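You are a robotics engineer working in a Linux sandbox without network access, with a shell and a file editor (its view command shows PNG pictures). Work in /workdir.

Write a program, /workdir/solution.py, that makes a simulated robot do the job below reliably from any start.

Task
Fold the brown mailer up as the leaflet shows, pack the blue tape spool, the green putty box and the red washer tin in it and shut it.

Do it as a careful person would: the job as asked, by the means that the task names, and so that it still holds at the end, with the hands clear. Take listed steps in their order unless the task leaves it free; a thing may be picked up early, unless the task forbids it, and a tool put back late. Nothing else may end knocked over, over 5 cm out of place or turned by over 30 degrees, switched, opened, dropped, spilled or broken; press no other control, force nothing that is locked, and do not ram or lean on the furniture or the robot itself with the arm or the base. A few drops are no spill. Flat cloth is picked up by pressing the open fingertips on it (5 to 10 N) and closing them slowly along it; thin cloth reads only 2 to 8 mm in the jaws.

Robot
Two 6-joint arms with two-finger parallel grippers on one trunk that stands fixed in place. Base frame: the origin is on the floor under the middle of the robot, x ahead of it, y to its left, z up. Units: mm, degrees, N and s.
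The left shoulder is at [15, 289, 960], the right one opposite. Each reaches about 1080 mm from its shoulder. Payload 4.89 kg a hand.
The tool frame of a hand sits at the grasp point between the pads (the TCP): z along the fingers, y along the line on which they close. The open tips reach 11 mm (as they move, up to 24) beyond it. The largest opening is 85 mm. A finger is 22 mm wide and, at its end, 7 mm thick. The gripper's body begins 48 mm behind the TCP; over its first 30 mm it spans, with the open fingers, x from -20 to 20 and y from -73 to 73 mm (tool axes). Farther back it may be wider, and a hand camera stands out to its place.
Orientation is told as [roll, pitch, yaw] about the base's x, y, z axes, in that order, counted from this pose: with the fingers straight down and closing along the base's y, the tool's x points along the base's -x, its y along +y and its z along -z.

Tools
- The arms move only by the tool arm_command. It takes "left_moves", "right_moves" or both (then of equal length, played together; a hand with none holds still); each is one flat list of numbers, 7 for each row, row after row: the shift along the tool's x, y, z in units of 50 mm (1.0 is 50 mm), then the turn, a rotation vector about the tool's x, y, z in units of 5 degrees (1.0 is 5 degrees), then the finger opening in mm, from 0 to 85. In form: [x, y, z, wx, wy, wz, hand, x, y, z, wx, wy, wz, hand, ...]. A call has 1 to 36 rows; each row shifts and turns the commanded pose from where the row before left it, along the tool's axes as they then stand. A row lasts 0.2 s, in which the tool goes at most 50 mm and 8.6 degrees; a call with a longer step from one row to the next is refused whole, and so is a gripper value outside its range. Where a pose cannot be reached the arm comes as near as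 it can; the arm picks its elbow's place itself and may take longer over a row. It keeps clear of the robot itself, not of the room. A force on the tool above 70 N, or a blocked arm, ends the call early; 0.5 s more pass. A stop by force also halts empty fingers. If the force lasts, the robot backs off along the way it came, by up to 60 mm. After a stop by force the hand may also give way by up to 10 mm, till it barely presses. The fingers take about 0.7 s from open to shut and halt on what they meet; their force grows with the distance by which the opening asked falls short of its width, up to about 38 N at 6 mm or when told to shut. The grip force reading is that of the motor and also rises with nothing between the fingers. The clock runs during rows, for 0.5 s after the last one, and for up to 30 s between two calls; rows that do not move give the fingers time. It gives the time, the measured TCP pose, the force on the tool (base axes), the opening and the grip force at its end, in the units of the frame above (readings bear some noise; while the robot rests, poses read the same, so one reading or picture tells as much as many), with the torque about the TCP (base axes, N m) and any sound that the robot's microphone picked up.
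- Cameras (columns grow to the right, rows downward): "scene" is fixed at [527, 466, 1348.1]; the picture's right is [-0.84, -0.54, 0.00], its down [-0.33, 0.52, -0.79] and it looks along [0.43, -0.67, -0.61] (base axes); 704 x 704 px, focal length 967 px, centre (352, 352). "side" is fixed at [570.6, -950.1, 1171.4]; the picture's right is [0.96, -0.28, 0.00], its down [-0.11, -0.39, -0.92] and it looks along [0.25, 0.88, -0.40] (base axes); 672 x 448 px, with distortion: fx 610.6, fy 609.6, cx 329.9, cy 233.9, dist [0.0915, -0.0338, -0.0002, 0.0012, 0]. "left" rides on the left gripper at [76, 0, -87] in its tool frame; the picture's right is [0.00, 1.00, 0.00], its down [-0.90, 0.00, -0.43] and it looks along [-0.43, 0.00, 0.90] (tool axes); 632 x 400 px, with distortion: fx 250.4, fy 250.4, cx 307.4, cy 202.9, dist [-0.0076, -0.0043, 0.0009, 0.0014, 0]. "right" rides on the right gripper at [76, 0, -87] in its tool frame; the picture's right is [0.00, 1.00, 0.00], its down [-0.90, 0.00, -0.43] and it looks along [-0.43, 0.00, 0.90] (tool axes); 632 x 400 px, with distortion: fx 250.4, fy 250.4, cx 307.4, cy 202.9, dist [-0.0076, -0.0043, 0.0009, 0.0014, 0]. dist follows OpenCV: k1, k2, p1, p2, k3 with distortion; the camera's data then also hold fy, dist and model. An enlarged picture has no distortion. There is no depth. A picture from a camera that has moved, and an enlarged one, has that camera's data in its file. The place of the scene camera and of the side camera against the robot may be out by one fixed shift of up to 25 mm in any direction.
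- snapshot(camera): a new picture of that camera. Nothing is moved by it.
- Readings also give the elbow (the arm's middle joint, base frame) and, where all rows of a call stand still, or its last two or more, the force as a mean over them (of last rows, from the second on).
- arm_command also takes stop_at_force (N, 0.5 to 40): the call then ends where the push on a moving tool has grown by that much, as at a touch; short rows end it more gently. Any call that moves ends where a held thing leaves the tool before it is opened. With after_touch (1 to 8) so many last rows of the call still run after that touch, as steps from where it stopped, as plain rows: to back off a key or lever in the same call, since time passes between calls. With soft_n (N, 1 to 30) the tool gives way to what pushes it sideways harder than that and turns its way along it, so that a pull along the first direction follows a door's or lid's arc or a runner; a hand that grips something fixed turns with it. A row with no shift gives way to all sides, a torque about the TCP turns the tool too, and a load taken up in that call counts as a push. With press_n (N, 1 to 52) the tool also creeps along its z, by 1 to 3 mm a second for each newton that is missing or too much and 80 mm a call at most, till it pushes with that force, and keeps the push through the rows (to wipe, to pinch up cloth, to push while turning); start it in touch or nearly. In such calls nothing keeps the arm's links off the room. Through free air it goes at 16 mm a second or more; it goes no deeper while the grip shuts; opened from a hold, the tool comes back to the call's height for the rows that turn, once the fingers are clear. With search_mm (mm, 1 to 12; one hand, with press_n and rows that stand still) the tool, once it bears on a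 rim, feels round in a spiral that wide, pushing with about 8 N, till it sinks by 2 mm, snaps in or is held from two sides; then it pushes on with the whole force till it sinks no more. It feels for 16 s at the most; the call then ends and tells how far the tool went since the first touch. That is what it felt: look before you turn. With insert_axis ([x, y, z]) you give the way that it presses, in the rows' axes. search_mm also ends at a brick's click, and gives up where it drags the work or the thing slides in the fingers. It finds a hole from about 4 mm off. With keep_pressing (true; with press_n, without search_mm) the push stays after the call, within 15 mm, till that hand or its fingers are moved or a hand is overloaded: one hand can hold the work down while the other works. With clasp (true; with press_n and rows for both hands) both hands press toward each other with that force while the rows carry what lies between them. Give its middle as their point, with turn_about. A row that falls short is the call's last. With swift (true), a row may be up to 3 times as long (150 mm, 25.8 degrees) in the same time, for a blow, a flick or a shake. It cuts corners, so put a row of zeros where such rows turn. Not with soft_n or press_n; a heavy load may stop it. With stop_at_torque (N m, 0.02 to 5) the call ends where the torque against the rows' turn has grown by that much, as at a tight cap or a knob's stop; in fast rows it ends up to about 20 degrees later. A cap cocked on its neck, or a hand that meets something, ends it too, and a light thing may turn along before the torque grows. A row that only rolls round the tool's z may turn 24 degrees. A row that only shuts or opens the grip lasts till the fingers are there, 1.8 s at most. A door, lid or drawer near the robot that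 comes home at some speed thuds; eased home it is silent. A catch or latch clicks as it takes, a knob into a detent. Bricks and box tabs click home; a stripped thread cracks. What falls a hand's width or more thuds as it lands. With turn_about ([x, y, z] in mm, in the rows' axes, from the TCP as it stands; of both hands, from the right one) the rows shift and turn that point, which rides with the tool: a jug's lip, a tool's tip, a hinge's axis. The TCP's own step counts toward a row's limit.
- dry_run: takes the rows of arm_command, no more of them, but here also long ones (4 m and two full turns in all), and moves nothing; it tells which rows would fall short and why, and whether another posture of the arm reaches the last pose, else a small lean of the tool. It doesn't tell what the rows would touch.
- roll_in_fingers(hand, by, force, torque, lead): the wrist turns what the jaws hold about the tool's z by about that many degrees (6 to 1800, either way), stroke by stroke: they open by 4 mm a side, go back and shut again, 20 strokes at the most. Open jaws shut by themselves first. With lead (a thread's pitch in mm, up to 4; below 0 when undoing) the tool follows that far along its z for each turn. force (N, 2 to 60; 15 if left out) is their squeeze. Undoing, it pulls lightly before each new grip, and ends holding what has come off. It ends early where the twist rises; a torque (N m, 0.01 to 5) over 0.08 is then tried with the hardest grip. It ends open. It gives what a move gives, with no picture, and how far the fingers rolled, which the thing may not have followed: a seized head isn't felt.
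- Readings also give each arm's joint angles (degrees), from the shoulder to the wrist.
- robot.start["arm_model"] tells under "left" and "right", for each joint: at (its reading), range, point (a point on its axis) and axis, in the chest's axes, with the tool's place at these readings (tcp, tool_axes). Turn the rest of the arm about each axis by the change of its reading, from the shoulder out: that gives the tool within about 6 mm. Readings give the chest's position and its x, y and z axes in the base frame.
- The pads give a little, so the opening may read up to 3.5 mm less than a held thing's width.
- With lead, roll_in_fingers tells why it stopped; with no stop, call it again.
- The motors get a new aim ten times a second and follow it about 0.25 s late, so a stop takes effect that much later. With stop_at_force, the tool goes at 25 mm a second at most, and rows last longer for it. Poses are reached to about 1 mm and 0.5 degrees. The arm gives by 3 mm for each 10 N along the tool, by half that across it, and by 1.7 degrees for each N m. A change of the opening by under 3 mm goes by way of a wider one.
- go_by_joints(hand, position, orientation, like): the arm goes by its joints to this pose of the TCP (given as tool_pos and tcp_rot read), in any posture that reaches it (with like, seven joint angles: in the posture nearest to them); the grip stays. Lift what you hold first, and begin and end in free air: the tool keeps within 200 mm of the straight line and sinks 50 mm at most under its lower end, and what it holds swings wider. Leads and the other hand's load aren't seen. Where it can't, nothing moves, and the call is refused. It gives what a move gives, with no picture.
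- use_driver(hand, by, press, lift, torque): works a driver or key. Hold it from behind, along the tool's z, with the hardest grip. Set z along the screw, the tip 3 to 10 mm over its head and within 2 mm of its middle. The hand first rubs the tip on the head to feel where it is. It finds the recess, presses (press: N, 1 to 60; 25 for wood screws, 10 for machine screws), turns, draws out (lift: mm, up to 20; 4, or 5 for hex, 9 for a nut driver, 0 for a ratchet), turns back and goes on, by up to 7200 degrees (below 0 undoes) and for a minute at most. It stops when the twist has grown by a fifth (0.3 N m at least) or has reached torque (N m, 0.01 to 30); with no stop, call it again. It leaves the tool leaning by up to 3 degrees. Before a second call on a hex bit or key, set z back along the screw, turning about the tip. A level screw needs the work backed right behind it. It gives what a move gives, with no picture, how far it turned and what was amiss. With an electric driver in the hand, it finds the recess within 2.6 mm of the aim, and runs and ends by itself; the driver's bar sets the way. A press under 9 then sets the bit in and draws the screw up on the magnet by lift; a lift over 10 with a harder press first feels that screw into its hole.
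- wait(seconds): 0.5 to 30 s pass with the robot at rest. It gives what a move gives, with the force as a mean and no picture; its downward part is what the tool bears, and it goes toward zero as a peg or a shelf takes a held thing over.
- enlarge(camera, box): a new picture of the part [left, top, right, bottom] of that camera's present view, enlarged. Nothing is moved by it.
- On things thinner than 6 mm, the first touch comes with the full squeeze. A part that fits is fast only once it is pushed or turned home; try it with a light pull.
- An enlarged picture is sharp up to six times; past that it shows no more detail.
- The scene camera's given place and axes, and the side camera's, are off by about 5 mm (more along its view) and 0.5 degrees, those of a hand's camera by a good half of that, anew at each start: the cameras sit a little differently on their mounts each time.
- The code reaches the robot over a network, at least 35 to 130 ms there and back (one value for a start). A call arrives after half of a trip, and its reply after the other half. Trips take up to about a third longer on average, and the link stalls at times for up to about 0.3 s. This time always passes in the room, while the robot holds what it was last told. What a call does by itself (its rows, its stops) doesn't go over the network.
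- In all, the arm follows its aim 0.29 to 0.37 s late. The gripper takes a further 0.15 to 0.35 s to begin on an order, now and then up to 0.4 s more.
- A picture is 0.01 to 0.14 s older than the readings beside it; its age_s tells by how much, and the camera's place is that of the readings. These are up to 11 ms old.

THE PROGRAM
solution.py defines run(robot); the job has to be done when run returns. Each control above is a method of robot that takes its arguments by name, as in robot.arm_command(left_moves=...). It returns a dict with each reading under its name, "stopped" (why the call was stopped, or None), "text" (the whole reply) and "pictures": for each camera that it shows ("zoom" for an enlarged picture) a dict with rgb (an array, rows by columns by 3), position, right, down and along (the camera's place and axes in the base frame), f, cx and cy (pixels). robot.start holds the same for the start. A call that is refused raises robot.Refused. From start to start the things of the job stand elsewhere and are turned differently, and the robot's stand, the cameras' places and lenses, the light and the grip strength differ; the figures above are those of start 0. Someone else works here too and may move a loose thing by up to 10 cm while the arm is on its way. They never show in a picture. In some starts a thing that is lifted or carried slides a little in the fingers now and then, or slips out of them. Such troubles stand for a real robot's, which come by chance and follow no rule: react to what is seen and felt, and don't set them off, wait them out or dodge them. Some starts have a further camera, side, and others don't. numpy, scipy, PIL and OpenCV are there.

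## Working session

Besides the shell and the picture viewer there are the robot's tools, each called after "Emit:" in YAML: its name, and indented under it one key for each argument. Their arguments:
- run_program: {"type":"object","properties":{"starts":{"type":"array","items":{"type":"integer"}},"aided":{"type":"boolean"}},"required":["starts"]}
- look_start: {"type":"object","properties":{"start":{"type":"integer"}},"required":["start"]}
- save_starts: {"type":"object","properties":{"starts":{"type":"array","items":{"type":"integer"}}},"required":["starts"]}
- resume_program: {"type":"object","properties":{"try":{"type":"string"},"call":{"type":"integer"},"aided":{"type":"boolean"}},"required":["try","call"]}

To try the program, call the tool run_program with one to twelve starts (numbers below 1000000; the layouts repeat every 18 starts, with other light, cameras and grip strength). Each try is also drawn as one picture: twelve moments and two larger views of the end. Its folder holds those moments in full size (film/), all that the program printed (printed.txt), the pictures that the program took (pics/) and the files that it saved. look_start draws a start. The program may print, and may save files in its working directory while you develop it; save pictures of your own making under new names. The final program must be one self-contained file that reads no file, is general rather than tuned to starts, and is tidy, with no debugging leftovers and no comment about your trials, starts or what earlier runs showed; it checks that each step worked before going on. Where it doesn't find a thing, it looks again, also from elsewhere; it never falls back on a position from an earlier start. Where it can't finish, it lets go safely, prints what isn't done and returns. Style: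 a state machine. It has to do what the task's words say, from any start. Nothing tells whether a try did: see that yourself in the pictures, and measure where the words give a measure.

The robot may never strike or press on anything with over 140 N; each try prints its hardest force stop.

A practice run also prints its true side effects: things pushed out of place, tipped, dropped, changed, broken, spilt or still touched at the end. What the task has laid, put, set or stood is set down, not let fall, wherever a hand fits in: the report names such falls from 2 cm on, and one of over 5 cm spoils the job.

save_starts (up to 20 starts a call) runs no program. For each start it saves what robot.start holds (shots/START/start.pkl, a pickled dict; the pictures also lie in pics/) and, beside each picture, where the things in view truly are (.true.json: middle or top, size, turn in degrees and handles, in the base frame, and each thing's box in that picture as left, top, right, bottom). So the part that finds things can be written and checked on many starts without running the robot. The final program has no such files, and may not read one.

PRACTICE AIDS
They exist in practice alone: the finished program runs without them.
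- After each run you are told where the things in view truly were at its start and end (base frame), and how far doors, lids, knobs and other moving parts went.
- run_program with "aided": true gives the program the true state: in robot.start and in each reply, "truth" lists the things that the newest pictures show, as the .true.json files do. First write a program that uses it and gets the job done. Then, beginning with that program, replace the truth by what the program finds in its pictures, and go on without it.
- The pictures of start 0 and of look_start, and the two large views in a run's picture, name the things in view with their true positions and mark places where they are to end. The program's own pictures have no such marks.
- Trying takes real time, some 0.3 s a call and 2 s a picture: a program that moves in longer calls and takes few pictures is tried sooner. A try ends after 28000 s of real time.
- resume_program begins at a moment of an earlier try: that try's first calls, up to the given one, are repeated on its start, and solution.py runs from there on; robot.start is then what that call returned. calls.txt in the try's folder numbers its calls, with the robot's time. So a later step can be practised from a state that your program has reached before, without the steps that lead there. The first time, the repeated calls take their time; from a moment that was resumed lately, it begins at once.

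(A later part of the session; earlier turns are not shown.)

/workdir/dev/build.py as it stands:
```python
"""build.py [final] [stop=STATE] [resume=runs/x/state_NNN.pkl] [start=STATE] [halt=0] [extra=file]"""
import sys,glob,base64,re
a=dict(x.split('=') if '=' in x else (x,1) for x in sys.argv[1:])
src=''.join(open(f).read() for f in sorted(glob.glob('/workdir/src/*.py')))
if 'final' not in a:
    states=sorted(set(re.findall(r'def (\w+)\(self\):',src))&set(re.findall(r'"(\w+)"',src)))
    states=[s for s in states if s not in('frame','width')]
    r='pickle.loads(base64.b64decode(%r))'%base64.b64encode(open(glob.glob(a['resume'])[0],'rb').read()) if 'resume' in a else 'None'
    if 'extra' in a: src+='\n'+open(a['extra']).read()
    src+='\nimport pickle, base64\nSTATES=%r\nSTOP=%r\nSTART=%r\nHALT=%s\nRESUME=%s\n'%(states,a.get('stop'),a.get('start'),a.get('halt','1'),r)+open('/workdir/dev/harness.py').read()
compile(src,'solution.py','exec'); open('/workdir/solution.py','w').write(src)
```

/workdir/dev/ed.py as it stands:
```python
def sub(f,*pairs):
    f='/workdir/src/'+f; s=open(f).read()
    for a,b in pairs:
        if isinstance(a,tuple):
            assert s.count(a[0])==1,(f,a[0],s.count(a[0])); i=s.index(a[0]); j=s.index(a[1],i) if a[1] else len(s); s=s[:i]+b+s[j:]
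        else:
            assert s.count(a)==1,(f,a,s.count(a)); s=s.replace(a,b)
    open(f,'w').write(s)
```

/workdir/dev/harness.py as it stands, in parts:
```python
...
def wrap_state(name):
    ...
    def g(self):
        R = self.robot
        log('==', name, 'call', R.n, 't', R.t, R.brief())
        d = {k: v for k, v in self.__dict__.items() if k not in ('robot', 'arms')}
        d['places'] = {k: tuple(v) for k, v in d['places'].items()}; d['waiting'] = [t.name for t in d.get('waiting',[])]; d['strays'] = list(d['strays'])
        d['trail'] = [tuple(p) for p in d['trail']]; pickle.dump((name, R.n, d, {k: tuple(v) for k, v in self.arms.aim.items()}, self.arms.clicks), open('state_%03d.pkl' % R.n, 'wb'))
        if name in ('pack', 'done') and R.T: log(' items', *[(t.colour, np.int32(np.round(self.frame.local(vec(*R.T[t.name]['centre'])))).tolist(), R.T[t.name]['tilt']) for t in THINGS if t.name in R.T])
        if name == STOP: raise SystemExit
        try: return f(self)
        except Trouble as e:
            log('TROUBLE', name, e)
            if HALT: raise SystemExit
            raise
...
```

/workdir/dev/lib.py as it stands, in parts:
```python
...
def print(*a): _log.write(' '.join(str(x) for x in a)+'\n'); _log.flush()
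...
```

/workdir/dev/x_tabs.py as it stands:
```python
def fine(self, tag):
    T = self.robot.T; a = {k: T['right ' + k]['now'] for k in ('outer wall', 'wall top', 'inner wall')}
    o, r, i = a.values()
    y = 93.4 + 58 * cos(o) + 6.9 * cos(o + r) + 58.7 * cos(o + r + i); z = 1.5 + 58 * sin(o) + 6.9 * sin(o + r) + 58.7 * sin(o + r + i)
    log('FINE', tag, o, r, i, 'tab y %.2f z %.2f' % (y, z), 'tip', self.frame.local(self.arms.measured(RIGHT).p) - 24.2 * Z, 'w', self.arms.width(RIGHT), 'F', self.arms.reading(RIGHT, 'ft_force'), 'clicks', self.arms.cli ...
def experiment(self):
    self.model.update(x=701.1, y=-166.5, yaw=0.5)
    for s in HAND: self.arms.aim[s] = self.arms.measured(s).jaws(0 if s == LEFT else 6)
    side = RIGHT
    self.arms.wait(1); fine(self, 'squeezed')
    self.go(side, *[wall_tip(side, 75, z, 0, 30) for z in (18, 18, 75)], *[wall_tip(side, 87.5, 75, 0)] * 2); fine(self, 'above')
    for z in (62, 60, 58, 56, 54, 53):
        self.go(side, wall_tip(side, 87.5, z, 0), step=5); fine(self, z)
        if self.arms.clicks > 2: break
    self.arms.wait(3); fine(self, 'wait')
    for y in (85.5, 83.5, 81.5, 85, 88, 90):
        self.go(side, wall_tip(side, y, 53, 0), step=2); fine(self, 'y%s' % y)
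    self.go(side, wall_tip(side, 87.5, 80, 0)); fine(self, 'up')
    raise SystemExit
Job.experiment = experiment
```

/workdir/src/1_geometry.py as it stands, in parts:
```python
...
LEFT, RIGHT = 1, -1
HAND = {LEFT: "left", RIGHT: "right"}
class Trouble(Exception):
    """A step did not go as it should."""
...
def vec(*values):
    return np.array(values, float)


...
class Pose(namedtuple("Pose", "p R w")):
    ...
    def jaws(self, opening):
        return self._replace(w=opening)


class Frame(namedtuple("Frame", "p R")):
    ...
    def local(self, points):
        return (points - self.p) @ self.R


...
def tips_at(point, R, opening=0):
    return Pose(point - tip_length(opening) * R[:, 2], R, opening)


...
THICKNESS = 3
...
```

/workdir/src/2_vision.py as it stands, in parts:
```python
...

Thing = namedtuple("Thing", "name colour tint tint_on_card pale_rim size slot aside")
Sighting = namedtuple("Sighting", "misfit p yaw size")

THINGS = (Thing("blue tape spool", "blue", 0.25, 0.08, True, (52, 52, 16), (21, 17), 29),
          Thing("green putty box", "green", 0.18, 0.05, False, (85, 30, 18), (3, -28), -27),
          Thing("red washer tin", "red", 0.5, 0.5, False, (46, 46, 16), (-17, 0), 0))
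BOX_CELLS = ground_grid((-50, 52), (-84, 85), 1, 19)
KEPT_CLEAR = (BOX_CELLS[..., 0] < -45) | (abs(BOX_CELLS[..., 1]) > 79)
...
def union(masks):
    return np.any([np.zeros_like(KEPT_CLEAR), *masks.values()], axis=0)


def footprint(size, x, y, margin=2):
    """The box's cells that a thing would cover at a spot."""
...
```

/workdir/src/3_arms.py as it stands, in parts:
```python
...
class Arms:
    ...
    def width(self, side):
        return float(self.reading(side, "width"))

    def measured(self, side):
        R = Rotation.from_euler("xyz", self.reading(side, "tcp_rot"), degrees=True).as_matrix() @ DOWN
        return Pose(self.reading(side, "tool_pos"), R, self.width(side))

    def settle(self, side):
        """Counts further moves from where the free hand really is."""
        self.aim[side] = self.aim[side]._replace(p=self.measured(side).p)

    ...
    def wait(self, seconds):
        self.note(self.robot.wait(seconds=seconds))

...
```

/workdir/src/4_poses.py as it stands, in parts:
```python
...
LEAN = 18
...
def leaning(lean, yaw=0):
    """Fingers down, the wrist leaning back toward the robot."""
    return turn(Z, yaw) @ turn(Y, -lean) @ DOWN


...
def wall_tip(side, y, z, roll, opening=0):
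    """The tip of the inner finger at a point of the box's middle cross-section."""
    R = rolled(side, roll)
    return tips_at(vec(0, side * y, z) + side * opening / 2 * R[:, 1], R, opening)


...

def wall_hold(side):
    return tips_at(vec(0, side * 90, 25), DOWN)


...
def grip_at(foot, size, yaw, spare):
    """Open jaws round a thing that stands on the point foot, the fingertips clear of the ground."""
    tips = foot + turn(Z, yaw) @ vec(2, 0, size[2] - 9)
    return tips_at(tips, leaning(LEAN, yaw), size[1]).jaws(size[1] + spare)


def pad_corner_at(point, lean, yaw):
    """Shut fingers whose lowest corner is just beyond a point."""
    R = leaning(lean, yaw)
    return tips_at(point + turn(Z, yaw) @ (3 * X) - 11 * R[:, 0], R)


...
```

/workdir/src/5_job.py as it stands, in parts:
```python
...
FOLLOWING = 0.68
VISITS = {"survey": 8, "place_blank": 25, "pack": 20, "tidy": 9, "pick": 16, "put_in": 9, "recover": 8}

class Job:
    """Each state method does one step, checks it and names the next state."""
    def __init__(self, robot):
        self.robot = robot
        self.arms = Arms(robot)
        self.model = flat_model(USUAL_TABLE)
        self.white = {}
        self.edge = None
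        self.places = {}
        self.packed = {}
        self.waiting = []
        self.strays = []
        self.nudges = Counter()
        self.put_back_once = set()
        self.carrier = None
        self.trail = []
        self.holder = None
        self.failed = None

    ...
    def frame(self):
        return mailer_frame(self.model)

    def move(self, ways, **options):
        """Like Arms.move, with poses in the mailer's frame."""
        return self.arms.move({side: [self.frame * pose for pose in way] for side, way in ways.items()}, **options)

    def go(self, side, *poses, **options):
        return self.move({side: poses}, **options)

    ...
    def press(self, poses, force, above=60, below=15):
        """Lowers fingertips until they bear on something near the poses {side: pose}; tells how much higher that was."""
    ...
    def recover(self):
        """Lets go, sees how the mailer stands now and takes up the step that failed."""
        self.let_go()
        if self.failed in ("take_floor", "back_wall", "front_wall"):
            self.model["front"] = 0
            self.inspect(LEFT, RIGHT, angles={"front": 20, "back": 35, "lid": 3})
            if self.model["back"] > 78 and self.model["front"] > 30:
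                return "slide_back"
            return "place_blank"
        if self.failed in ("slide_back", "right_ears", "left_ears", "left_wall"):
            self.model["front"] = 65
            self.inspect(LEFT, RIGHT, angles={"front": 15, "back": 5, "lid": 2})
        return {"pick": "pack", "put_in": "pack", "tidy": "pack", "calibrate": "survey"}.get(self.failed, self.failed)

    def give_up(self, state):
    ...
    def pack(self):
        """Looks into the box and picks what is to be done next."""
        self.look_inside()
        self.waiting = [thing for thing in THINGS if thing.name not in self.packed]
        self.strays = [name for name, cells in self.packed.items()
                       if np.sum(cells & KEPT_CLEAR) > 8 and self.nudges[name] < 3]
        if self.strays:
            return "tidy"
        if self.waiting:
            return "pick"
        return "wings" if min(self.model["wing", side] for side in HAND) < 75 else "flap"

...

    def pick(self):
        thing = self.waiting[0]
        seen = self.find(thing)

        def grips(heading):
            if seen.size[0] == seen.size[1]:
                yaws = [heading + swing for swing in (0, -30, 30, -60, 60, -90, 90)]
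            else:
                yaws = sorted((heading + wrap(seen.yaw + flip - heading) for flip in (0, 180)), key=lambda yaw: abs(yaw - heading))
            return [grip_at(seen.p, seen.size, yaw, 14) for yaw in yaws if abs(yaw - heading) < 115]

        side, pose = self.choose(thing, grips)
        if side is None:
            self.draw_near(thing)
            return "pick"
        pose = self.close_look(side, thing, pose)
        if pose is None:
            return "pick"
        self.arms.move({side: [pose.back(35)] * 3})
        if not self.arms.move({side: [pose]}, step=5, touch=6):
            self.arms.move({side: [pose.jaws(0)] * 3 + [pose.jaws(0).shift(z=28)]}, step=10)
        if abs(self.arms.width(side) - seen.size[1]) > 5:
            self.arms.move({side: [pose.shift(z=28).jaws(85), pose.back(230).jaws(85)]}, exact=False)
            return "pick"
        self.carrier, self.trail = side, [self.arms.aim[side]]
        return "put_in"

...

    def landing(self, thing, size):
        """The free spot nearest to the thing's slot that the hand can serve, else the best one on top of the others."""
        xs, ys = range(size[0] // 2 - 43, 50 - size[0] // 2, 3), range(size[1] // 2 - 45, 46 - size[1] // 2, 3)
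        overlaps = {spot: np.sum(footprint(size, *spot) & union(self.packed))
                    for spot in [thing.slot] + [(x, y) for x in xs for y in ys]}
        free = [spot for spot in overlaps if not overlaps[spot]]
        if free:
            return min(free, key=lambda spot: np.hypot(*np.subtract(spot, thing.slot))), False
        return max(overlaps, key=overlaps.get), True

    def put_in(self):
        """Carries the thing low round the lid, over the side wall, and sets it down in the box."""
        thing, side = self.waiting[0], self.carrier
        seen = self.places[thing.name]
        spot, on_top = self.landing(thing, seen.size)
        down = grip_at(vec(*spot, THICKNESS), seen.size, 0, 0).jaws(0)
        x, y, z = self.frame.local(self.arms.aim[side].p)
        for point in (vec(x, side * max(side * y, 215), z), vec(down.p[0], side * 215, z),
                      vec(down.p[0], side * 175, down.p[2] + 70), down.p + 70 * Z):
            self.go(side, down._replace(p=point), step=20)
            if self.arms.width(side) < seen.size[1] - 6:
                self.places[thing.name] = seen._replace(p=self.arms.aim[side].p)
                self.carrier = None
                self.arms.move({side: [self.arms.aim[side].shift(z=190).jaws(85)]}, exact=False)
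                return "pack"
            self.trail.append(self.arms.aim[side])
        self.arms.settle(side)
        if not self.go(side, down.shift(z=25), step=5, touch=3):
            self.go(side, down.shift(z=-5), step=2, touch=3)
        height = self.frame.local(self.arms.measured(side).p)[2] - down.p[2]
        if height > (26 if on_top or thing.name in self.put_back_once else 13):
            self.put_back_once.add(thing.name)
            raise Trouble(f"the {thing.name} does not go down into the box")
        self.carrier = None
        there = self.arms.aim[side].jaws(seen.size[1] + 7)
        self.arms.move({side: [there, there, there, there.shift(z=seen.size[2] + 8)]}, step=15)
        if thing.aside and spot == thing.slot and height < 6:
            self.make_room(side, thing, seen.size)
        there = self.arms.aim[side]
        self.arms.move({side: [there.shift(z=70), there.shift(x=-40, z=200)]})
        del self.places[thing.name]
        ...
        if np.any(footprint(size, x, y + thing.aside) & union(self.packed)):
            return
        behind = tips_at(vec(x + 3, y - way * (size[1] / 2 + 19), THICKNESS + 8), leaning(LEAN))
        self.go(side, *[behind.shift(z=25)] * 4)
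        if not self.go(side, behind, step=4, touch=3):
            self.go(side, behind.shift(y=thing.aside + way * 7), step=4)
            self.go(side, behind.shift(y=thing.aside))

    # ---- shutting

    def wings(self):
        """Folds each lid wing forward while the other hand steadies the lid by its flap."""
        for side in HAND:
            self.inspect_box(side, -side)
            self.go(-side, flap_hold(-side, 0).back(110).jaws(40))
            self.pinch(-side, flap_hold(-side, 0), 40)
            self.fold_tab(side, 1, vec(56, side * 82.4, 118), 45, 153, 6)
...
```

```bash
cd /workdir && d=$(ls -d runs/048*); grep -E "FINE|Error" $d/log.txt | cut -c6-150
```

```text
squeezed 89.9 70.3 109.8 tab y 87.01 z 3.14 tip [ -0.2 -90.1  19.2] w 9.3 F [ 0.9  1.1 -0.5] clicks 2
above 89.8 69.5 109.0 tab y 85.41 z 3.26 tip [  1.5 -87.4  76. ] w 0.1 F [ 0.9 -0.1  1.1] clicks 2
62 89.8 69.6 108.9 tab y 85.40 z 3.25 tip [  0.5 -87.4  62.9] w 0.1 F [-0.7 -0.6  2.4] clicks 2
60 89.8 69.6 108.9 tab y 85.40 z 3.25 tip [  0.5 -87.4  62.8] w 0.1 F [-1.4 -0.2  4.5] clicks 2
58 89.8 69.8 108.7 tab y 85.39 z 3.23 tip [  0.5 -87.7  62.5] w 0.1 F [-0.9  1.   9.3] clicks 2
56 89.8 69.9 108.6 tab y 85.39 z 3.22 tip [  0.6 -87.6  62.4] w 0.1 F [-2.7 -0.6 13.6] clicks 2
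54 89.8 70.0 108.4 tab y 85.28 z 3.21 tip [  0.9 -88.   62.4] w 0.1 F [-4.8  0.5 17.5] clicks 2
53 89.8 70.0 108.4 tab y 85.28 z 3.21 tip [  1.  -87.9  62.3] w 0.1 F [-4.6 -0.8 19.2] clicks 2
wait 89.8 70.1 108.2 tab y 85.18 z 3.20 tip [  1.2 -87.9  62.2] w 0.1 F [-4.4 -0.4 19.2] clicks 2
y85.5 90.2 69.6 108.6 tab y 85.08 z 3.21 tip [  1.2 -87.4  62.1] w 0.1 F [-3.4 -3.9 20. ] clicks 2
y83.5 90.5 69.2 108.9 tab y 84.99 z 3.21 tip [  1.2 -86.8  62.2] w 0.1 F [-2.4 -6.3 20.5] clicks 2
y81.5 90.5 69.2 108.9 tab y 84.99 z 3.21 tip [  1.5 -85.2  62.1] w 0.1 F [ -2.  -10.6  19.4] clicks 2
y85 90.4 69.2 108.9 tab y 84.99 z 3.22 tip [  1.5 -86.   62.4] w 0.1 F [-2.1 -2.7 19.5] clicks 2
y88 89.7 70.2 107.9 tab y 84.97 z 3.21 tip [  1.6 -87.4  62.3] w 0.1 F [-2.5  2.2 19.5] clicks 2
y90 89.7 70.3 107.7 tab y 84.86 z 3.21 tip [  1.9 -89.   62.5] w 0.1 F [-2.3  3.1 19.9] clicks 2
up 89.8 69.8 108.1 tab y 84.78 z 3.25 tip [  0.1 -88.7  78.8] w 0.1 F [0.7 0.7 0.7] clicks 2
```

```bash
cd /workdir && python3 - <<'E'
s=open('dev/x_tabs.py').read()
s=s[:s.index('def experiment')]
s+='''def experiment(self):
    self.model.update(x=701.1, y=-166.5, yaw=0.5)
    for s in HAND: self.arms.aim[s] = self.arms.measured(s).jaws(0 if s == LEFT else 6)
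    side = RIGHT
    self.arms.wait(1); fine(self, 'squeezed')
    self.go(side, wall_tip(side, 87, 13, 0, 6), step=3); fine(self, 'down')
    self.go(side, *[wall_tip(side, y, z, 0, w) for y, z, w in ((85, 12, 10), (83, 11, 14), (81, 10, 18), (81, 10, 18))]); fine(self, 'open')
    self.go(side, *[wall_tip(side, 75, z, 0, 30) for z in (10, 75)], *[wall_tip(side, 87.5, 75, 0)] * 2); fine(self, 'above')
    for z in (62, 58, 55, 53):
        self.go(side, wall_tip(side, 87.5, z, 0), step=5); fine(self, z)
    self.go(side, wall_tip(side, 87.5, 80, 0)); fine(self, 'up')
    raise SystemExit
Job.experiment = experiment
'''
open('dev/x_tabs.py','w').write(s)
E
python3 dev/build.py resume=runs/045_start46/state_103.pkl start=experiment extra=dev/x_tabs.py
```

```text
(no output)
```

Emit:
resume_program:
  try: "045_start46"
  call: 122
  aided: true

```text
start 46: the program ran to its end; ended at 310 s after 9 calls; force stops 0; side effects: kit box left side is still touched; kit box left inner is still touched; picture: runs/049_start46/film.png
truly, at the start (base frame, mm): brown mailer middle [717.0, -97.0, 721.0], turned -91.0 degrees; blue tape spool middle [913.0, 81.0, 728.0], turned -70.0 degrees; brown mailer inside top [721.0, -97.0, 723.0], turned -91.0 degrees; green putty box middle [876.0, -390.0, 729.0], turned 166.0 degrees; red washer tin middle [888.0, 267.0, 728.0], turned 99.0 degrees; brown mailer right front ear middle [633.0, -209.0, 721.0], turned to -0.0 degrees (shut 90.0, open 0.0); brown mailer right wall top middle [714.0, -252.0, 721.0], turned to 0.0 degrees (shut 90.0, open 0.0); brown mailer right inner wall middle [713.0, -283.0, 721.0], turned to 0.0 degrees (shut 90.0, open 0.0); brown mailer right outer wall middle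 [714.0, -219.0, 721.0], turned to -0.0 degrees (shut 90.0, open 0.0); brown mailer front wall middle [634.0, -95.0, 721.0], turned to -0.0 degrees (shut 90.0, open 0.0); brown mailer right back ear middle [796.0, -212.0, 721.0], turned to 0.0 degrees (shut 90.0, open 0.0); brown mailer back wall middle [800.0, -99.0, 721.0], turned to -0.0 degrees (shut 90.0, open 0.0); brown mailer left front ear middle [638.0, 18.0, 721.0], turned to -0.0 degrees (shut 90.0, open 0.0); brown mailer left inner wall middle [721.0, 90.0, 721.0], turned to 0.0 degrees (shut 90.0, open 0.0); brown mailer right lid wing middle [880.0, -203.0, 721.0], turned to 0.0 degrees (shut 90.0, open 0.0); brown mailer left outer wall middle [719.0, 26.0, 721.0], turned to -0.0 degrees (shut 90.0, open 0.0)
truly, at the end (base frame, mm): brown mailer middle [700.0, -166.0, 722.0], turned -90.0 degrees; blue tape spool middle [913.0, 81.0, 728.0], turned -70.0 degrees; brown mailer inside top [704.0, -166.0, 724.0], turned -90.0 degrees; green putty box middle [876.0, -390.0, 729.0], turned 166.0 degrees; red washer tin middle [888.0, 267.0, 728.0], turned 99.0 degrees; brown mailer left wall top middle [700.0, -76.0, 781.0], turned to 84.6 degrees (shut 90.0, open 0.0); brown mailer left inner wall middle [700.0, -79.0, 753.0], turned to 95.9 degrees (shut 90.0, open 0.0); brown mailer left outer wall middle [700.0, -73.0, 752.0], turned to 89.6 degrees (shut 90.0, open 0.0); brown mailer left back ear middle [732.0, -76.0, 751.0], turned to 89.5 degrees (shut 90.0, open 0.0); brown mailer left front ear middle [667.0, -76.0, 753.0], turned to 89.4 degrees (shut 90.0, open 0.0); brown mailer right wall top middle [701.0, -257.0, 780.0], turned to 82.0 degrees (shut 90.0, open 0.0); brown mailer right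 lid wing middle [760.0, -269.0, 832.0], turned to 1.2 degrees (shut 90.0, open 0.0); brown mailer right inner wall middle [701.0, -253.0, 752.0], turned to 97.3 degrees (shut 90.0, open 0.0); brown mailer right outer wall middle [701.0, -260.0, 751.0], turned to 89.5 degrees (shut 90.0, open 0.0); brown mailer right back ear middle [733.0, -256.0, 750.0], turned to 89.4 degrees (shut 90.0, open 0.0); brown mailer right front ear middle [667.0, -256.0, 752.0], turned to 89.4 degrees (shut 90.0, open 0.0)
truly, parts that move: brown mailer right front ear turns from 90 (shut) to 0 (open) degrees: -0 at the start, -0 to 89.5 on the way, 89.4 at the end; brown mailer right wall top turns from 90 (shut) to 0 (open) degrees: 0 at the start, 0 to 82 on the way, 82 at the end; brown mailer right inner wall turns from 90 (shut) to 0 (open) degrees: 0 at the start, 0 to 109.8 on the way, 97.3 at the end; brown mailer right outer wall turns from 90 (shut) to 0 (open) degrees: -0 at the start, -0 to 89.9 on the way, 89.5 at the end; brown mailer front wall turns from 90 (shut) to 0 (open) degrees: -0 at the start, -0 to -0 on the way, -0 at the end; brown mailer right back ear turns from 90 (shut) to 0 (open) degrees: 0 at the start, 0 to 89.5 on the way, 89.4 at the end; brown mailer back wall turns from 90 (shut) to 0 (open) degrees: -0 at the start, -0 to -0 on the way, -0 at the end; brown mailer left front ear turns from 90 (shut) to 0 (open) degrees: -0 at the start, -0 to 89.5 on the way, 89.4 at the end
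```

```bash
cd /workdir && d=$(ls -d runs/049*); grep -E "FINE|Error" $d/log.txt | cut -c6-150
```

```text
squeezed 89.9 70.3 109.8 tab y 87.01 z 3.14 tip [ -0.2 -90.1  19.2] w 9.3 F [ 0.9  1.1 -0.5] clicks 2
down 89.9 71.3 108.8 tab y 86.97 z 3.02 tip [  1.  -90.   17.4] w 9.3 F [-1.7  0.   9.5] clicks 2
open 89.7 73.8 105.3 tab y 85.86 z 2.77 tip [  0.7 -90.6  10.3] w 18.3 F [-0.4  0.2 -0.1] clicks 2
above 89.7 74.2 104.9 tab y 85.84 z 2.73 tip [  1.  -88.6  74.1] w 0.0 F [-0.7  0.8  0.8] clicks 2
62 89.6 76.4 102.7 tab y 85.78 z 2.48 tip [  1.4 -87.4  62.3] w 0.0 F [-0.3  0.  -0.4] clicks 2
58 89.6 80.8 98.4 tab y 85.77 z 1.96 tip [  1.4 -87.3  61.7] w 0.0 F [-2.4 -0.1  7.8] clicks 4
55 89.5 80.8 98.4 tab y 85.77 z 1.98 tip [  1.4 -87.5  61.5] w 0.0 F [-1.9  2.1 12.6] clicks 4
53 89.5 81.7 97.5 tab y 85.76 z 1.87 tip [  1.4 -87.5  61.4] w 0.0 F [-4.1  1.2 16.6] clicks 4
up 89.5 82.0 97.3 tab y 85.85 z 1.83 tip [  0.3 -88.   80.1] w 0.0 F [-0.7 -0.8  0. ] clicks 4
```

```bash
cd /workdir && cat > /tmp/e4.py <<'E'
exec(open('/workdir/dev/ed.py').read())
sub('2_vision.py',('size slot aside")','size slot")'),('(21, 17), 29)','(21, 17))'),('(3, -28), -27)','(3, -28))'),('(-17, 0), 0))','(-17, 0)))'))
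sub('4_poses.py',('''def wall_hold(side):''','''def inner_seat(side):
    """Bears down on the pinched wall and opens on the way, which draws the tabs into their slots."""
    return [wall_tip(side, y, z, 0, opening) for y, z, opening in (
        (87, 16, 6), (87, 13, 6), (87, 13, 6), (87, 13, 6), (85, 12, 10), (83, 11, 14), (81, 10, 18), (81, 10, 18))]


def wall_hold(side):'''))
sub('5_job.py',
('''            self.arms.wait(1)
            self.go(side, *[wall_tip(side, 75, z, 0, 30) for z in (18, 18, 75)], *[wall_tip(side, 87.5, 75, 0)] * 2)
''','''            self.arms.wait(1)
            self.go(side, *inner_seat(side))
            self.go(side, *[wall_tip(side, 75, z, 0, 30) for z in (10, 75)], *[wall_tip(side, 87.5, 75, 0)] * 2)
'''),
('"pack": 20, "tidy": 9, "pick": 16, "put_in": 9, "recover": 8}','"pack": 30, "make_room": 12, "draw_in": 12, "pick": 16, "put_in": 9,\n          "recover": 8}'),
('''        self.strays = []
''','''        self.nudged = None
'''),
('''        return {"pick": "pack", "put_in": "pack", "tidy": "pack", "calibrate": "survey"}.get(self.failed, self.failed)
''','''        if self.failed in ("pick", "put_in", "make_room", "draw_in"):
            return "pack"
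        return "survey" if self.failed == "calibrate" else self.failed
'''),
(('        self.strays = [name for','    def pick(self):'),'''        for name, cells in self.packed.items():
            in_the_way = np.sum(cells & KEPT_CLEAR) > 8
            if self.nudges[name] < 4 and (in_the_way or self.waiting and self.side_push(name)):
                self.nudged = name
                self.nudges[name] += 1
                return "draw_in" if in_the_way else "make_room"
        if self.waiting:
            return "pick"
        return "wings" if min(self.model["wing", side] for side in HAND) < 75 else "flap"

    def side_push(self, name):
        """The fingers' way to push a packed thing toward the nearer side wall, if there is need and room."""
        x, y, _ = BOX_CELLS[self.packed[name]].T
        side = LEFT if y.mean() > 0 else RIGHT
        behind, travel = np.min(side * y), 71 - np.max(side * y)
        start = tips_at(vec(np.clip(x.mean() + 3, -22, 28), side * (behind - 19), THICKNESS + 8), leaning(LEAN))
        lane = footprint((np.ptp(x), 200), x.mean(), side * (behind + 100)) | footprint((36, 14), *start.p[:2])
        if travel < 8 or np.any(lane & union(self.packed) & ~self.packed[name]):
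            return []
        return [start, start.shift(y=side * (travel + 7)), start.shift(y=side * travel)]

    def make_room(self):
        """Pushes a packed thing to the side, where the open hand could not have set it."""
        start, *push = self.side_push(self.nudged)
        self.go(RIGHT, start.shift(-40, 0, 180), start.shift(z=70))
        self.arms.settle(RIGHT)
        self.go(RIGHT, start.shift(z=35))
        if not self.go(RIGHT, start, step=4, touch=3):
            self.go(RIGHT, *push, step=4)
        return self.leave_box(RIGHT)

    def draw_in(self):
        """Slides a packed thing, under a fingertip, away from where the flap and the wings come down."""
        covered = self.packed[self.nudged]
        cells, astray = BOX_CELLS[covered], BOX_CELLS[covered & KEPT_CLEAR]
        shifts = np.clip(astray, (-40, -73, 0), (60, 73, 60)) - astray
        shift = 1.5 * (shifts.max(axis=0) + shifts.min(axis=0))
        spot = np.clip((2 * cells.mean(axis=0) + astray.mean(axis=0)) / 3, (-34, -62, 0), (30, 62, 60))
        finger = pad_corner_at(spot, LEAN, 0)
        self.go(RIGHT, finger.shift(-40, 0, 170))
        self.press({RIGHT: self.frame * finger.shift(z=14)}, 8, above=50, below=22)
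        self.arms.move({RIGHT: [self.arms.aim[RIGHT].shift(*self.frame.R @ shift)]}, step=3)
        return self.leave_box(RIGHT)

    def leave_box(self, side):
        there = self.arms.aim[side]
        self.arms.move({side: [there.shift(z=70), there.shift(x=-40, z=200)]})
        return "pack"

'''),
(('    def landing(self','    # ---- shutting'),'''    def landing(self, thing, size):
        """A clear spot that the open hand can serve, near the thing's slot; failing that, one on top of the others."""
        xs, ys = range(size[0] // 2 - 40, 50 - size[0] // 2, 3), range(size[1] // 2 - 45, 46 - size[1] // 2, 3)
        taken = union(self.packed)
        room = np.minimum(cv2.distanceTransform(np.uint8(~taken), cv2.DIST_L2, 5), 30)
        prints = {spot: footprint(size, *spot) for spot in [thing.slot] + [(x, y) for x in xs for y in ys]}
        scores = {spot: room[cells].min() - 0.3 * np.hypot(*np.subtract(spot, thing.slot))
                  for spot, cells in prints.items() if not taken[cells].any()}
        if scores:
            return max(scores, key=scores.get), False
        return max(prints, key=lambda spot: taken[prints[spot]].sum()), True

    def has_slipped(self, side, thing):
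        """Whether the thing has left the fingers; it is then looked for under the hand."""
        seen = self.places[thing.name]
        if self.arms.width(side) > seen.size[1] - 6:
            return False
        self.places[thing.name] = seen._replace(p=self.arms.aim[side].p)
        self.carrier = None
        return True

    def put_in(self):
        """Carries the thing low round the lid, over the side wall, and sets it down in the box."""
        thing, side = self.waiting[0], self.carrier
        size = self.places[thing.name].size
        spot, on_top = self.landing(thing, size)
        down = grip_at(vec(*spot, THICKNESS), size, 0, 0).jaws(0)
        x, y, z = self.frame.local(self.arms.aim[side].p)
        for point in (vec(x, side * max(side * y, 215), z), vec(down.p[0], side * 215, z),
                      vec(down.p[0], side * 175, down.p[2] + 70), down.p + 70 * Z):
            self.go(side, down._replace(p=point), step=20)
            if self.has_slipped(side, thing):
                self.arms.move({side: [self.arms.aim[side].shift(z=190)]}, exact=False)
                return "pack"
            self.trail.append(self.arms.aim[side])
        self.arms.settle(side)
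        if not self.go(side, down.shift(z=25), step=5, touch=3):
            self.go(side, down.shift(z=-5), step=2, touch=3)
        if self.has_slipped(side, thing):
            return self.leave_box(side)
        height = self.frame.local(self.arms.measured(side).p)[2] - down.p[2]
        if height > (26 if on_top or thing.name in self.put_back_once else 13):
            self.put_back_once.add(thing.name)
            raise Trouble(f"the {thing.name} does not go down into the box")
        self.carrier = None
        self.arms.move({side: [self.arms.aim[side].jaws(size[1] + 7)] * 4})
        del self.places[thing.name]
        return self.leave_box(side)

'''))
E
python3 /tmp/e4.py; sed -i "s/; d\['strays'\] = list(d\['strays'\])//" dev/harness.py; cat > dev/t25.py <<'E'
import glob; exec(''.join(open(f).read() for f in sorted(glob.glob('/workdir/src/*.py'))))
j=Job.__new__(Job); S,P,T=THINGS
fp=lambda t,x,y: footprint(t.size,x,y,1)
def show(packed,t):
    j.packed={k.name:fp(k,*v) for k,v in packed.items()}
    print({k.colour:v for k,v in packed.items()},'->',t.colour,j.landing(t,t.size),{k.colour:[p.p.round().tolist() for p in j.side_push(k.name)[:2]] for k in packed})
show({},S); show({S:(21,17)},P); show({S:(25,44)},P); show({S:(31,-56)},P); show({S:(25,44),P:(4,-28)},T); show({S:(25,44),P:(4,-56)},T); show({S:(25,-50),P:(4,56)},T); show({S:(21,17),P:(4,-28)},T); show({S:(-10,0)},P)
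E
python3 dev/t25.py; python3 dev/build.py halt=0
```

```text
{} -> blue ((21, 17), False) {}
{'blue': (21, 17)} -> green ((2, -30), False) {'blue': [[17.0, -28.0, 34.0], [17.0, 7.0, 34.0]]}
{'blue': (25, 44)} -> green ((3, -28), False) {'blue': []}
{'blue': (31, -56)} -> green ((2, 18), False) {'blue': []}
{'blue': (25, 44), 'green': (4, -28)} -> red ((-14, -22), True) {'blue': [], 'green': [[-0.0, 6.0, 34.0], [-0.0, -29.0, 34.0]]}
{'blue': (25, 44), 'green': (4, -56)} -> red ((-17, -4), False) {'blue': [], 'green': []}
{'blue': (25, -50), 'green': (4, 56)} -> red ((-17, 2), False) {'blue': [], 'green': []}
{'blue': (21, 17), 'green': (4, -28)} -> red ((19, 17), True) {'blue': [], 'green': []}
{'blue': (-10, 0)} -> green ((2, 0), True) {'blue': [[-14.0, 45.0, 34.0], [-14.0, -7.0, 34.0]]}
```

Emit:
run_program:
  starts: [39,46,43,55,56,60,63,66,67,68,71,72]
  aided: true

```text
start 39: the program ran to its end; ended at 646 s after 304 calls; force stops 0; side effects: none; picture: runs/050_start39/film.png
truly, at the start (base frame, mm): brown mailer middle [719.0, -122.0, 721.0], turned -103.0 degrees; blue tape spool middle [941.0, 37.0, 728.0], turned 142.0 degrees; brown mailer inside top [723.0, -123.0, 723.0], turned -103.0 degrees; green putty box middle [966.0, -466.0, 729.0], turned 42.0 degrees; red washer tin middle [1007.0, -96.0, 728.0], turned -174.0 degrees; brown mailer left front ear middle [666.0, 8.0, 721.0], turned to -0.0 degrees (shut 90.0, open 0.0); brown mailer left inner wall middle [763.0, 60.0, 721.0], turned to 0.0 degrees (shut 90.0, open 0.0); brown mailer left wall top middle [755.0, 29.0, 721.0], turned to 0.0 degrees (shut 90.0, open 0.0); brown mailer left outer wall middle [748.0, -3.0, 721.0], turned to -0.0 degrees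 (shut 90.0, open 0.0); brown mailer front wall middle [639.0, -103.0, 721.0], turned to -0.0 degrees (shut 90.0, open 0.0); brown mailer left back ear middle [825.0, -30.0, 721.0], turned to 0.0 degrees (shut 90.0, open 0.0); yellow screen middle [787.0, 305.0, 741.0], turned -90.0 degrees; brown mailer right inner wall middle [676.0, -303.0, 721.0], turned to 0.0 degrees (shut 90.0, open 0.0); brown mailer right wall top middle [683.0, -272.0, 721.0], turned to 0.0 degrees (shut 90.0, open 0.0); brown mailer right front ear middle [613.0, -213.0, 721.0], turned to -0.0 degrees (shut 90.0, open 0.0); brown mailer back wall middle [800.0, -141.0, 721.0], turned to -0.0 degrees (shut 90.0, open 0.0)
truly, at the end (base frame, mm): brown mailer middle [687.0, -165.0, 721.0], turned -91.0 degrees; blue tape spool middle [710.0, -121.0, 731.0], turned 164.0 degrees; brown mailer inside top [691.0, -165.0, 723.0], turned -91.0 degrees; green putty box middle [688.0, -218.0, 732.0], turned 6.0 degrees; red washer tin middle [669.0, -164.0, 731.0], turned 166.0 degrees; brown mailer right wall top middle [685.0, -255.0, 780.0], turned to 81.2 degrees (shut 90.0, open 0.0); brown mailer left wall top middle [688.0, -75.0, 780.0], turned to 86.7 degrees (shut 90.0, open 0.0); brown mailer right outer wall middle [685.0, -259.0, 751.0], turned to 89.6 degrees (shut 90.0, open 0.0); brown mailer right lid wing middle [686.0, -246.0, 756.0], turned to 93.9 degrees (shut 90.0, open 0.0); brown mailer right inner wall middle [685.0, -252.0, 752.0], turned to 98.0 degrees (shut 90.0, open 0.0); brown mailer right front ear middle [652.0, -255.0, 752.0], turned to 89.4 degrees (shut 90.0, open 0.0); brown mailer left outer wall middle [688.0, -72.0, 751.0], turned to 89.5 degrees (shut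 90.0, open 0.0); brown mailer left lid wing middle [689.0, -83.0, 756.0], turned to 88.9 degrees (shut 90.0, open 0.0); brown mailer right back ear middle [715.0, -256.0, 749.0], turned to 89.5 degrees (shut 90.0, open 0.0); brown mailer left front ear middle [655.0, -75.0, 752.0], turned to 89.8 degrees (shut 90.0, open 0.0); brown mailer left inner wall middle [688.0, -79.0, 751.0], turned to 92.5 degrees (shut 90.0, open 0.0)
truly, parts that move: brown mailer left front ear turns from 90 (shut) to 0 (open) degrees: -0 at the start, -0 to 150.9 on the way, 89.8 at the end; brown mailer left inner wall turns from 90 (shut) to 0 (open) degrees: 0 at the start, 0 to 98.8 on the way, 92.5 at the end; brown mailer left wall top turns from 90 (shut) to 0 (open) degrees: 0 at the start, -0.1 to 99.6 on the way, 86.7 at the end; brown mailer left outer wall turns from 90 (shut) to 0 (open) degrees: -0 at the start, -0 to 90.4 on the way, 89.5 at the end; brown mailer front wall turns from 90 (shut) to 0 (open) degrees: -0 at the start, -0.3 to 89.3 on the way, 83.2 at the end; brown mailer left back ear turns from 90 (shut) to 0 (open) degrees: 0 at the start, -23.2 to 150.8 on the way, 89.5 at the end; brown mailer right inner wall turns from 90 (shut) to 0 (open) degrees: 0 at the start, 0 to 110 on the way, 98 at the end; brown mailer right wall top turns from 90 (shut) to 0 (open) degrees: 0 at the start, -0.1 to 90.8 on the way, 81.2 at the end
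The mailer is folded, packed and shut.

start 46: the program ran to its end; ended at 600 s after 283 calls; force stops 0; side effects: none; picture: runs/050_start46/film.png
truly, at the start (base frame, mm): brown mailer middle [717.0, -97.0, 721.0], turned -91.0 degrees; blue tape spool middle [913.0, 81.0, 728.0], turned -70.0 degrees; brown mailer inside top [721.0, -97.0, 723.0], turned -91.0 degrees; green putty box middle [876.0, -390.0, 729.0], turned 166.0 degrees; red washer tin middle [888.0, 267.0, 728.0], turned 99.0 degrees; brown mailer right front ear middle [633.0, -209.0, 721.0], turned to -0.0 degrees (shut 90.0, open 0.0); brown mailer right wall top middle [714.0, -252.0, 721.0], turned to 0.0 degrees (shut 90.0, open 0.0); brown mailer right inner wall middle [713.0, -283.0, 721.0], turned to 0.0 degrees (shut 90.0, open 0.0); brown mailer right outer wall middle [714.0, -219.0, 721.0], turned to -0.0 degrees (shut 90.0, open 0.0); brown mailer front wall middle [634.0, -95.0, 721.0], turned to -0.0 degrees (shut 90.0, open 0.0); brown mailer right back ear middle [796.0, -212.0, 721.0], turned to 0.0 degrees (shut 90.0, open 0.0); brown mailer back wall middle [800.0, -99.0, 721.0], turned to -0.0 degrees (shut 90.0, open 0.0); brown mailer left front ear middle [638.0, 18.0, 721.0], turned to -0.0 degrees (shut 90.0, open 0.0); brown mailer left inner wall middle [721.0, 90.0, 721.0], turned to 0.0 degrees (shut 90.0, open 0.0); brown mailer right lid wing middle [880.0, -203.0, 721.0], turned to 0.0 degrees (shut 90.0, open 0.0); brown mailer left outer wall middle [719.0, 26.0, 721.0], turned to -0.0 degrees (shut 90.0, open 0.0)
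truly, at the end (base frame, mm): brown mailer middle [691.0, -168.0, 721.0], turned -90.0 degrees; blue tape spool middle [717.0, -126.0, 731.0], turned -50.0 degrees; brown mailer inside top [695.0, -168.0, 723.0], turned -90.0 degrees; green putty box middle [693.0, -222.0, 732.0], turned -172.0 degrees; red washer tin middle [674.0, -169.0, 731.0], turned 110.0 degrees; brown mailer right wall top middle [691.0, -258.0, 780.0], turned to 86.2 degrees (shut 90.0, open 0.0); brown mailer left wall top middle [691.0, -77.0, 780.0], turned to 84.5 degrees (shut 90.0, open 0.0); brown mailer right outer wall middle [691.0, -261.0, 751.0], turned to 89.5 degrees (shut 90.0, open 0.0); brown mailer right lid wing middle [692.0, -249.0, 757.0], turned to 91.9 degrees (shut 90.0, open 0.0); brown mailer left outer wall middle [691.0, -74.0, 751.0], turned to 89.5 degrees (shut 90.0, open 0.0); brown mailer left lid wing middle [691.0, -85.0, 757.0], turned to 88.9 degrees (shut 90.0, open 0.0); brown mailer right front ear middle [658.0, -258.0, 752.0], turned to 89.7 degrees (shut 90.0, open 0.0); brown mailer right inner wall middle [691.0, -254.0, 751.0], turned to 93.1 degrees (shut 90.0, open 0.0); brown mailer left front ear middle [658.0, -77.0, 752.0], turned to 89.4 degrees (shut 90.0, open 0.0); brown mailer left inner wall middle [691.0, -81.0, 752.0], turned to 94.7 degrees (shut 90.0, open 0.0); brown mailer right back ear middle [721.0, -258.0, 749.0], turned to 89.5 degrees (shut 90.0, open 0.0)
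truly, parts that move: brown mailer right front ear turns from 90 (shut) to 0 (open) degrees: -0 at the start, -0 to 151.8 on the way, 89.7 at the end; brown mailer right wall top turns from 90 (shut) to 0 (open) degrees: 0 at the start, -0.1 to 91.5 on the way, 86.2 at the end; brown mailer right inner wall turns from 90 (shut) to 0 (open) degrees: 0 at the start, 0 to 109.5 on the way, 93.1 at the end; brown mailer right outer wall turns from 90 (shut) to 0 (open) degrees: -0 at the start, -0 to 90.4 on the way, 89.5 at the end; brown mailer front wall turns from 90 (shut) to 0 (open) degrees: -0 at the start, -0.1 to 89.4 on the way, 83.3 at the end; brown mailer right back ear turns from 90 (shut) to 0 (open) degrees: 0 at the start, -35.7 to 151.7 on the way, 89.5 at the end; brown mailer back wall turns from 90 (shut) to 0 (open) degrees: -0 at the start, -0.3 to 150.8 on the way, 91.3 at the end; brown mailer left front ear turns from 90 (shut) to 0 (open) degrees: -0 at the start, -0 to 153 on the way, 89.4 at the end
The mailer is folded, packed and shut.

start 43: the program ran to its end; ended at 673 s after 320 calls; force stops 0; side effects: none; picture: runs/050_start43/film.png
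truly, at the start (base frame, mm): brown mailer middle [696.0, -150.0, 721.0], turned -73.0 degrees; blue tape spool middle [861.0, 174.0, 728.0], turned 157.0 degrees; brown mailer inside top [700.0, -148.0, 723.0], turned -73.0 degrees; green putty box middle [844.0, -326.0, 729.0], turned -89.0 degrees; red washer tin middle [917.0, 66.0, 728.0], turned -37.0 degrees; brown mailer right front ear middle [652.0, -282.0, 721.0], turned to -0.0 degrees (shut 90.0, open 0.0); brown mailer front wall middle [617.0, -174.0, 721.0], turned to 0.0 degrees (shut 90.0, open 0.0); brown mailer right outer wall middle [732.0, -267.0, 721.0], turned to -0.0 degrees (shut 90.0, open 0.0); brown mailer right wall top middle [742.0, -297.0, 721.0], turned to 0.0 degrees (shut 90.0, open 0.0); brown mailer right inner wall middle [751.0, -328.0, 721.0], turned to 0.0 degrees (shut 90.0, open 0.0); red nozzle middle [680.0, 516.0, 731.0], turned -90.0 degrees; brown mailer left front ear middle [584.0, -65.0, 721.0], turned to -0.0 degrees (shut 90.0, open 0.0); brown mailer right back ear middle [808.0, -234.0, 721.0], turned to 0.0 degrees (shut 90.0, open 0.0); brown mailer left outer wall middle [659.0, -33.0, 721.0], turned to -0.0 degrees (shut 90.0, open 0.0); brown mailer back wall middle [775.0, -125.0, 721.0], turned to -0.0 degrees (shut 90.0, open 0.0); flush cap middle [755.0, 500.0, 733.0], turned -90.0 degrees
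truly, at the end (base frame, mm): brown mailer middle [683.0, -164.0, 721.0], turned -89.0 degrees; blue tape spool middle [703.0, -121.0, 731.0], turned 174.0 degrees; brown mailer inside top [687.0, -164.0, 723.0], turned -89.0 degrees; green putty box middle [685.0, -222.0, 732.0], turned -172.0 degrees; red washer tin middle [661.0, -167.0, 731.0], turned -12.0 degrees; brown mailer right wall top middle [685.0, -254.0, 780.0], turned to 83.4 degrees (shut 90.0, open 0.0); brown mailer left wall top middle [682.0, -74.0, 780.0], turned to 85.6 degrees (shut 90.0, open 0.0); brown mailer right outer wall middle [685.0, -258.0, 751.0], turned to 89.5 degrees (shut 90.0, open 0.0); brown mailer left outer wall middle [682.0, -71.0, 751.0], turned to 89.5 degrees (shut 90.0, open 0.0); brown mailer right lid wing middle [685.0, -246.0, 756.0], turned to 89.9 degrees (shut 90.0, open 0.0); brown mailer right front ear middle [651.0, -255.0, 752.0], turned to 89.5 degrees (shut 90.0, open 0.0); brown mailer left lid wing middle [682.0, -83.0, 756.0], turned to 92.5 degrees (shut 90.0, open 0.0); brown mailer left front ear middle [648.0, -75.0, 752.0], turned to 89.7 degrees (shut 90.0, open 0.0); brown mailer right inner wall middle [685.0, -251.0, 752.0], turned to 95.8 degrees (shut 90.0, open 0.0); brown mailer left inner wall middle [682.0, -78.0, 752.0], turned to 93.7 degrees (shut 90.0, open 0.0); brown mailer right back ear middle [714.0, -254.0, 749.0], turned to 89.5 degrees (shut 90.0, open 0.0)
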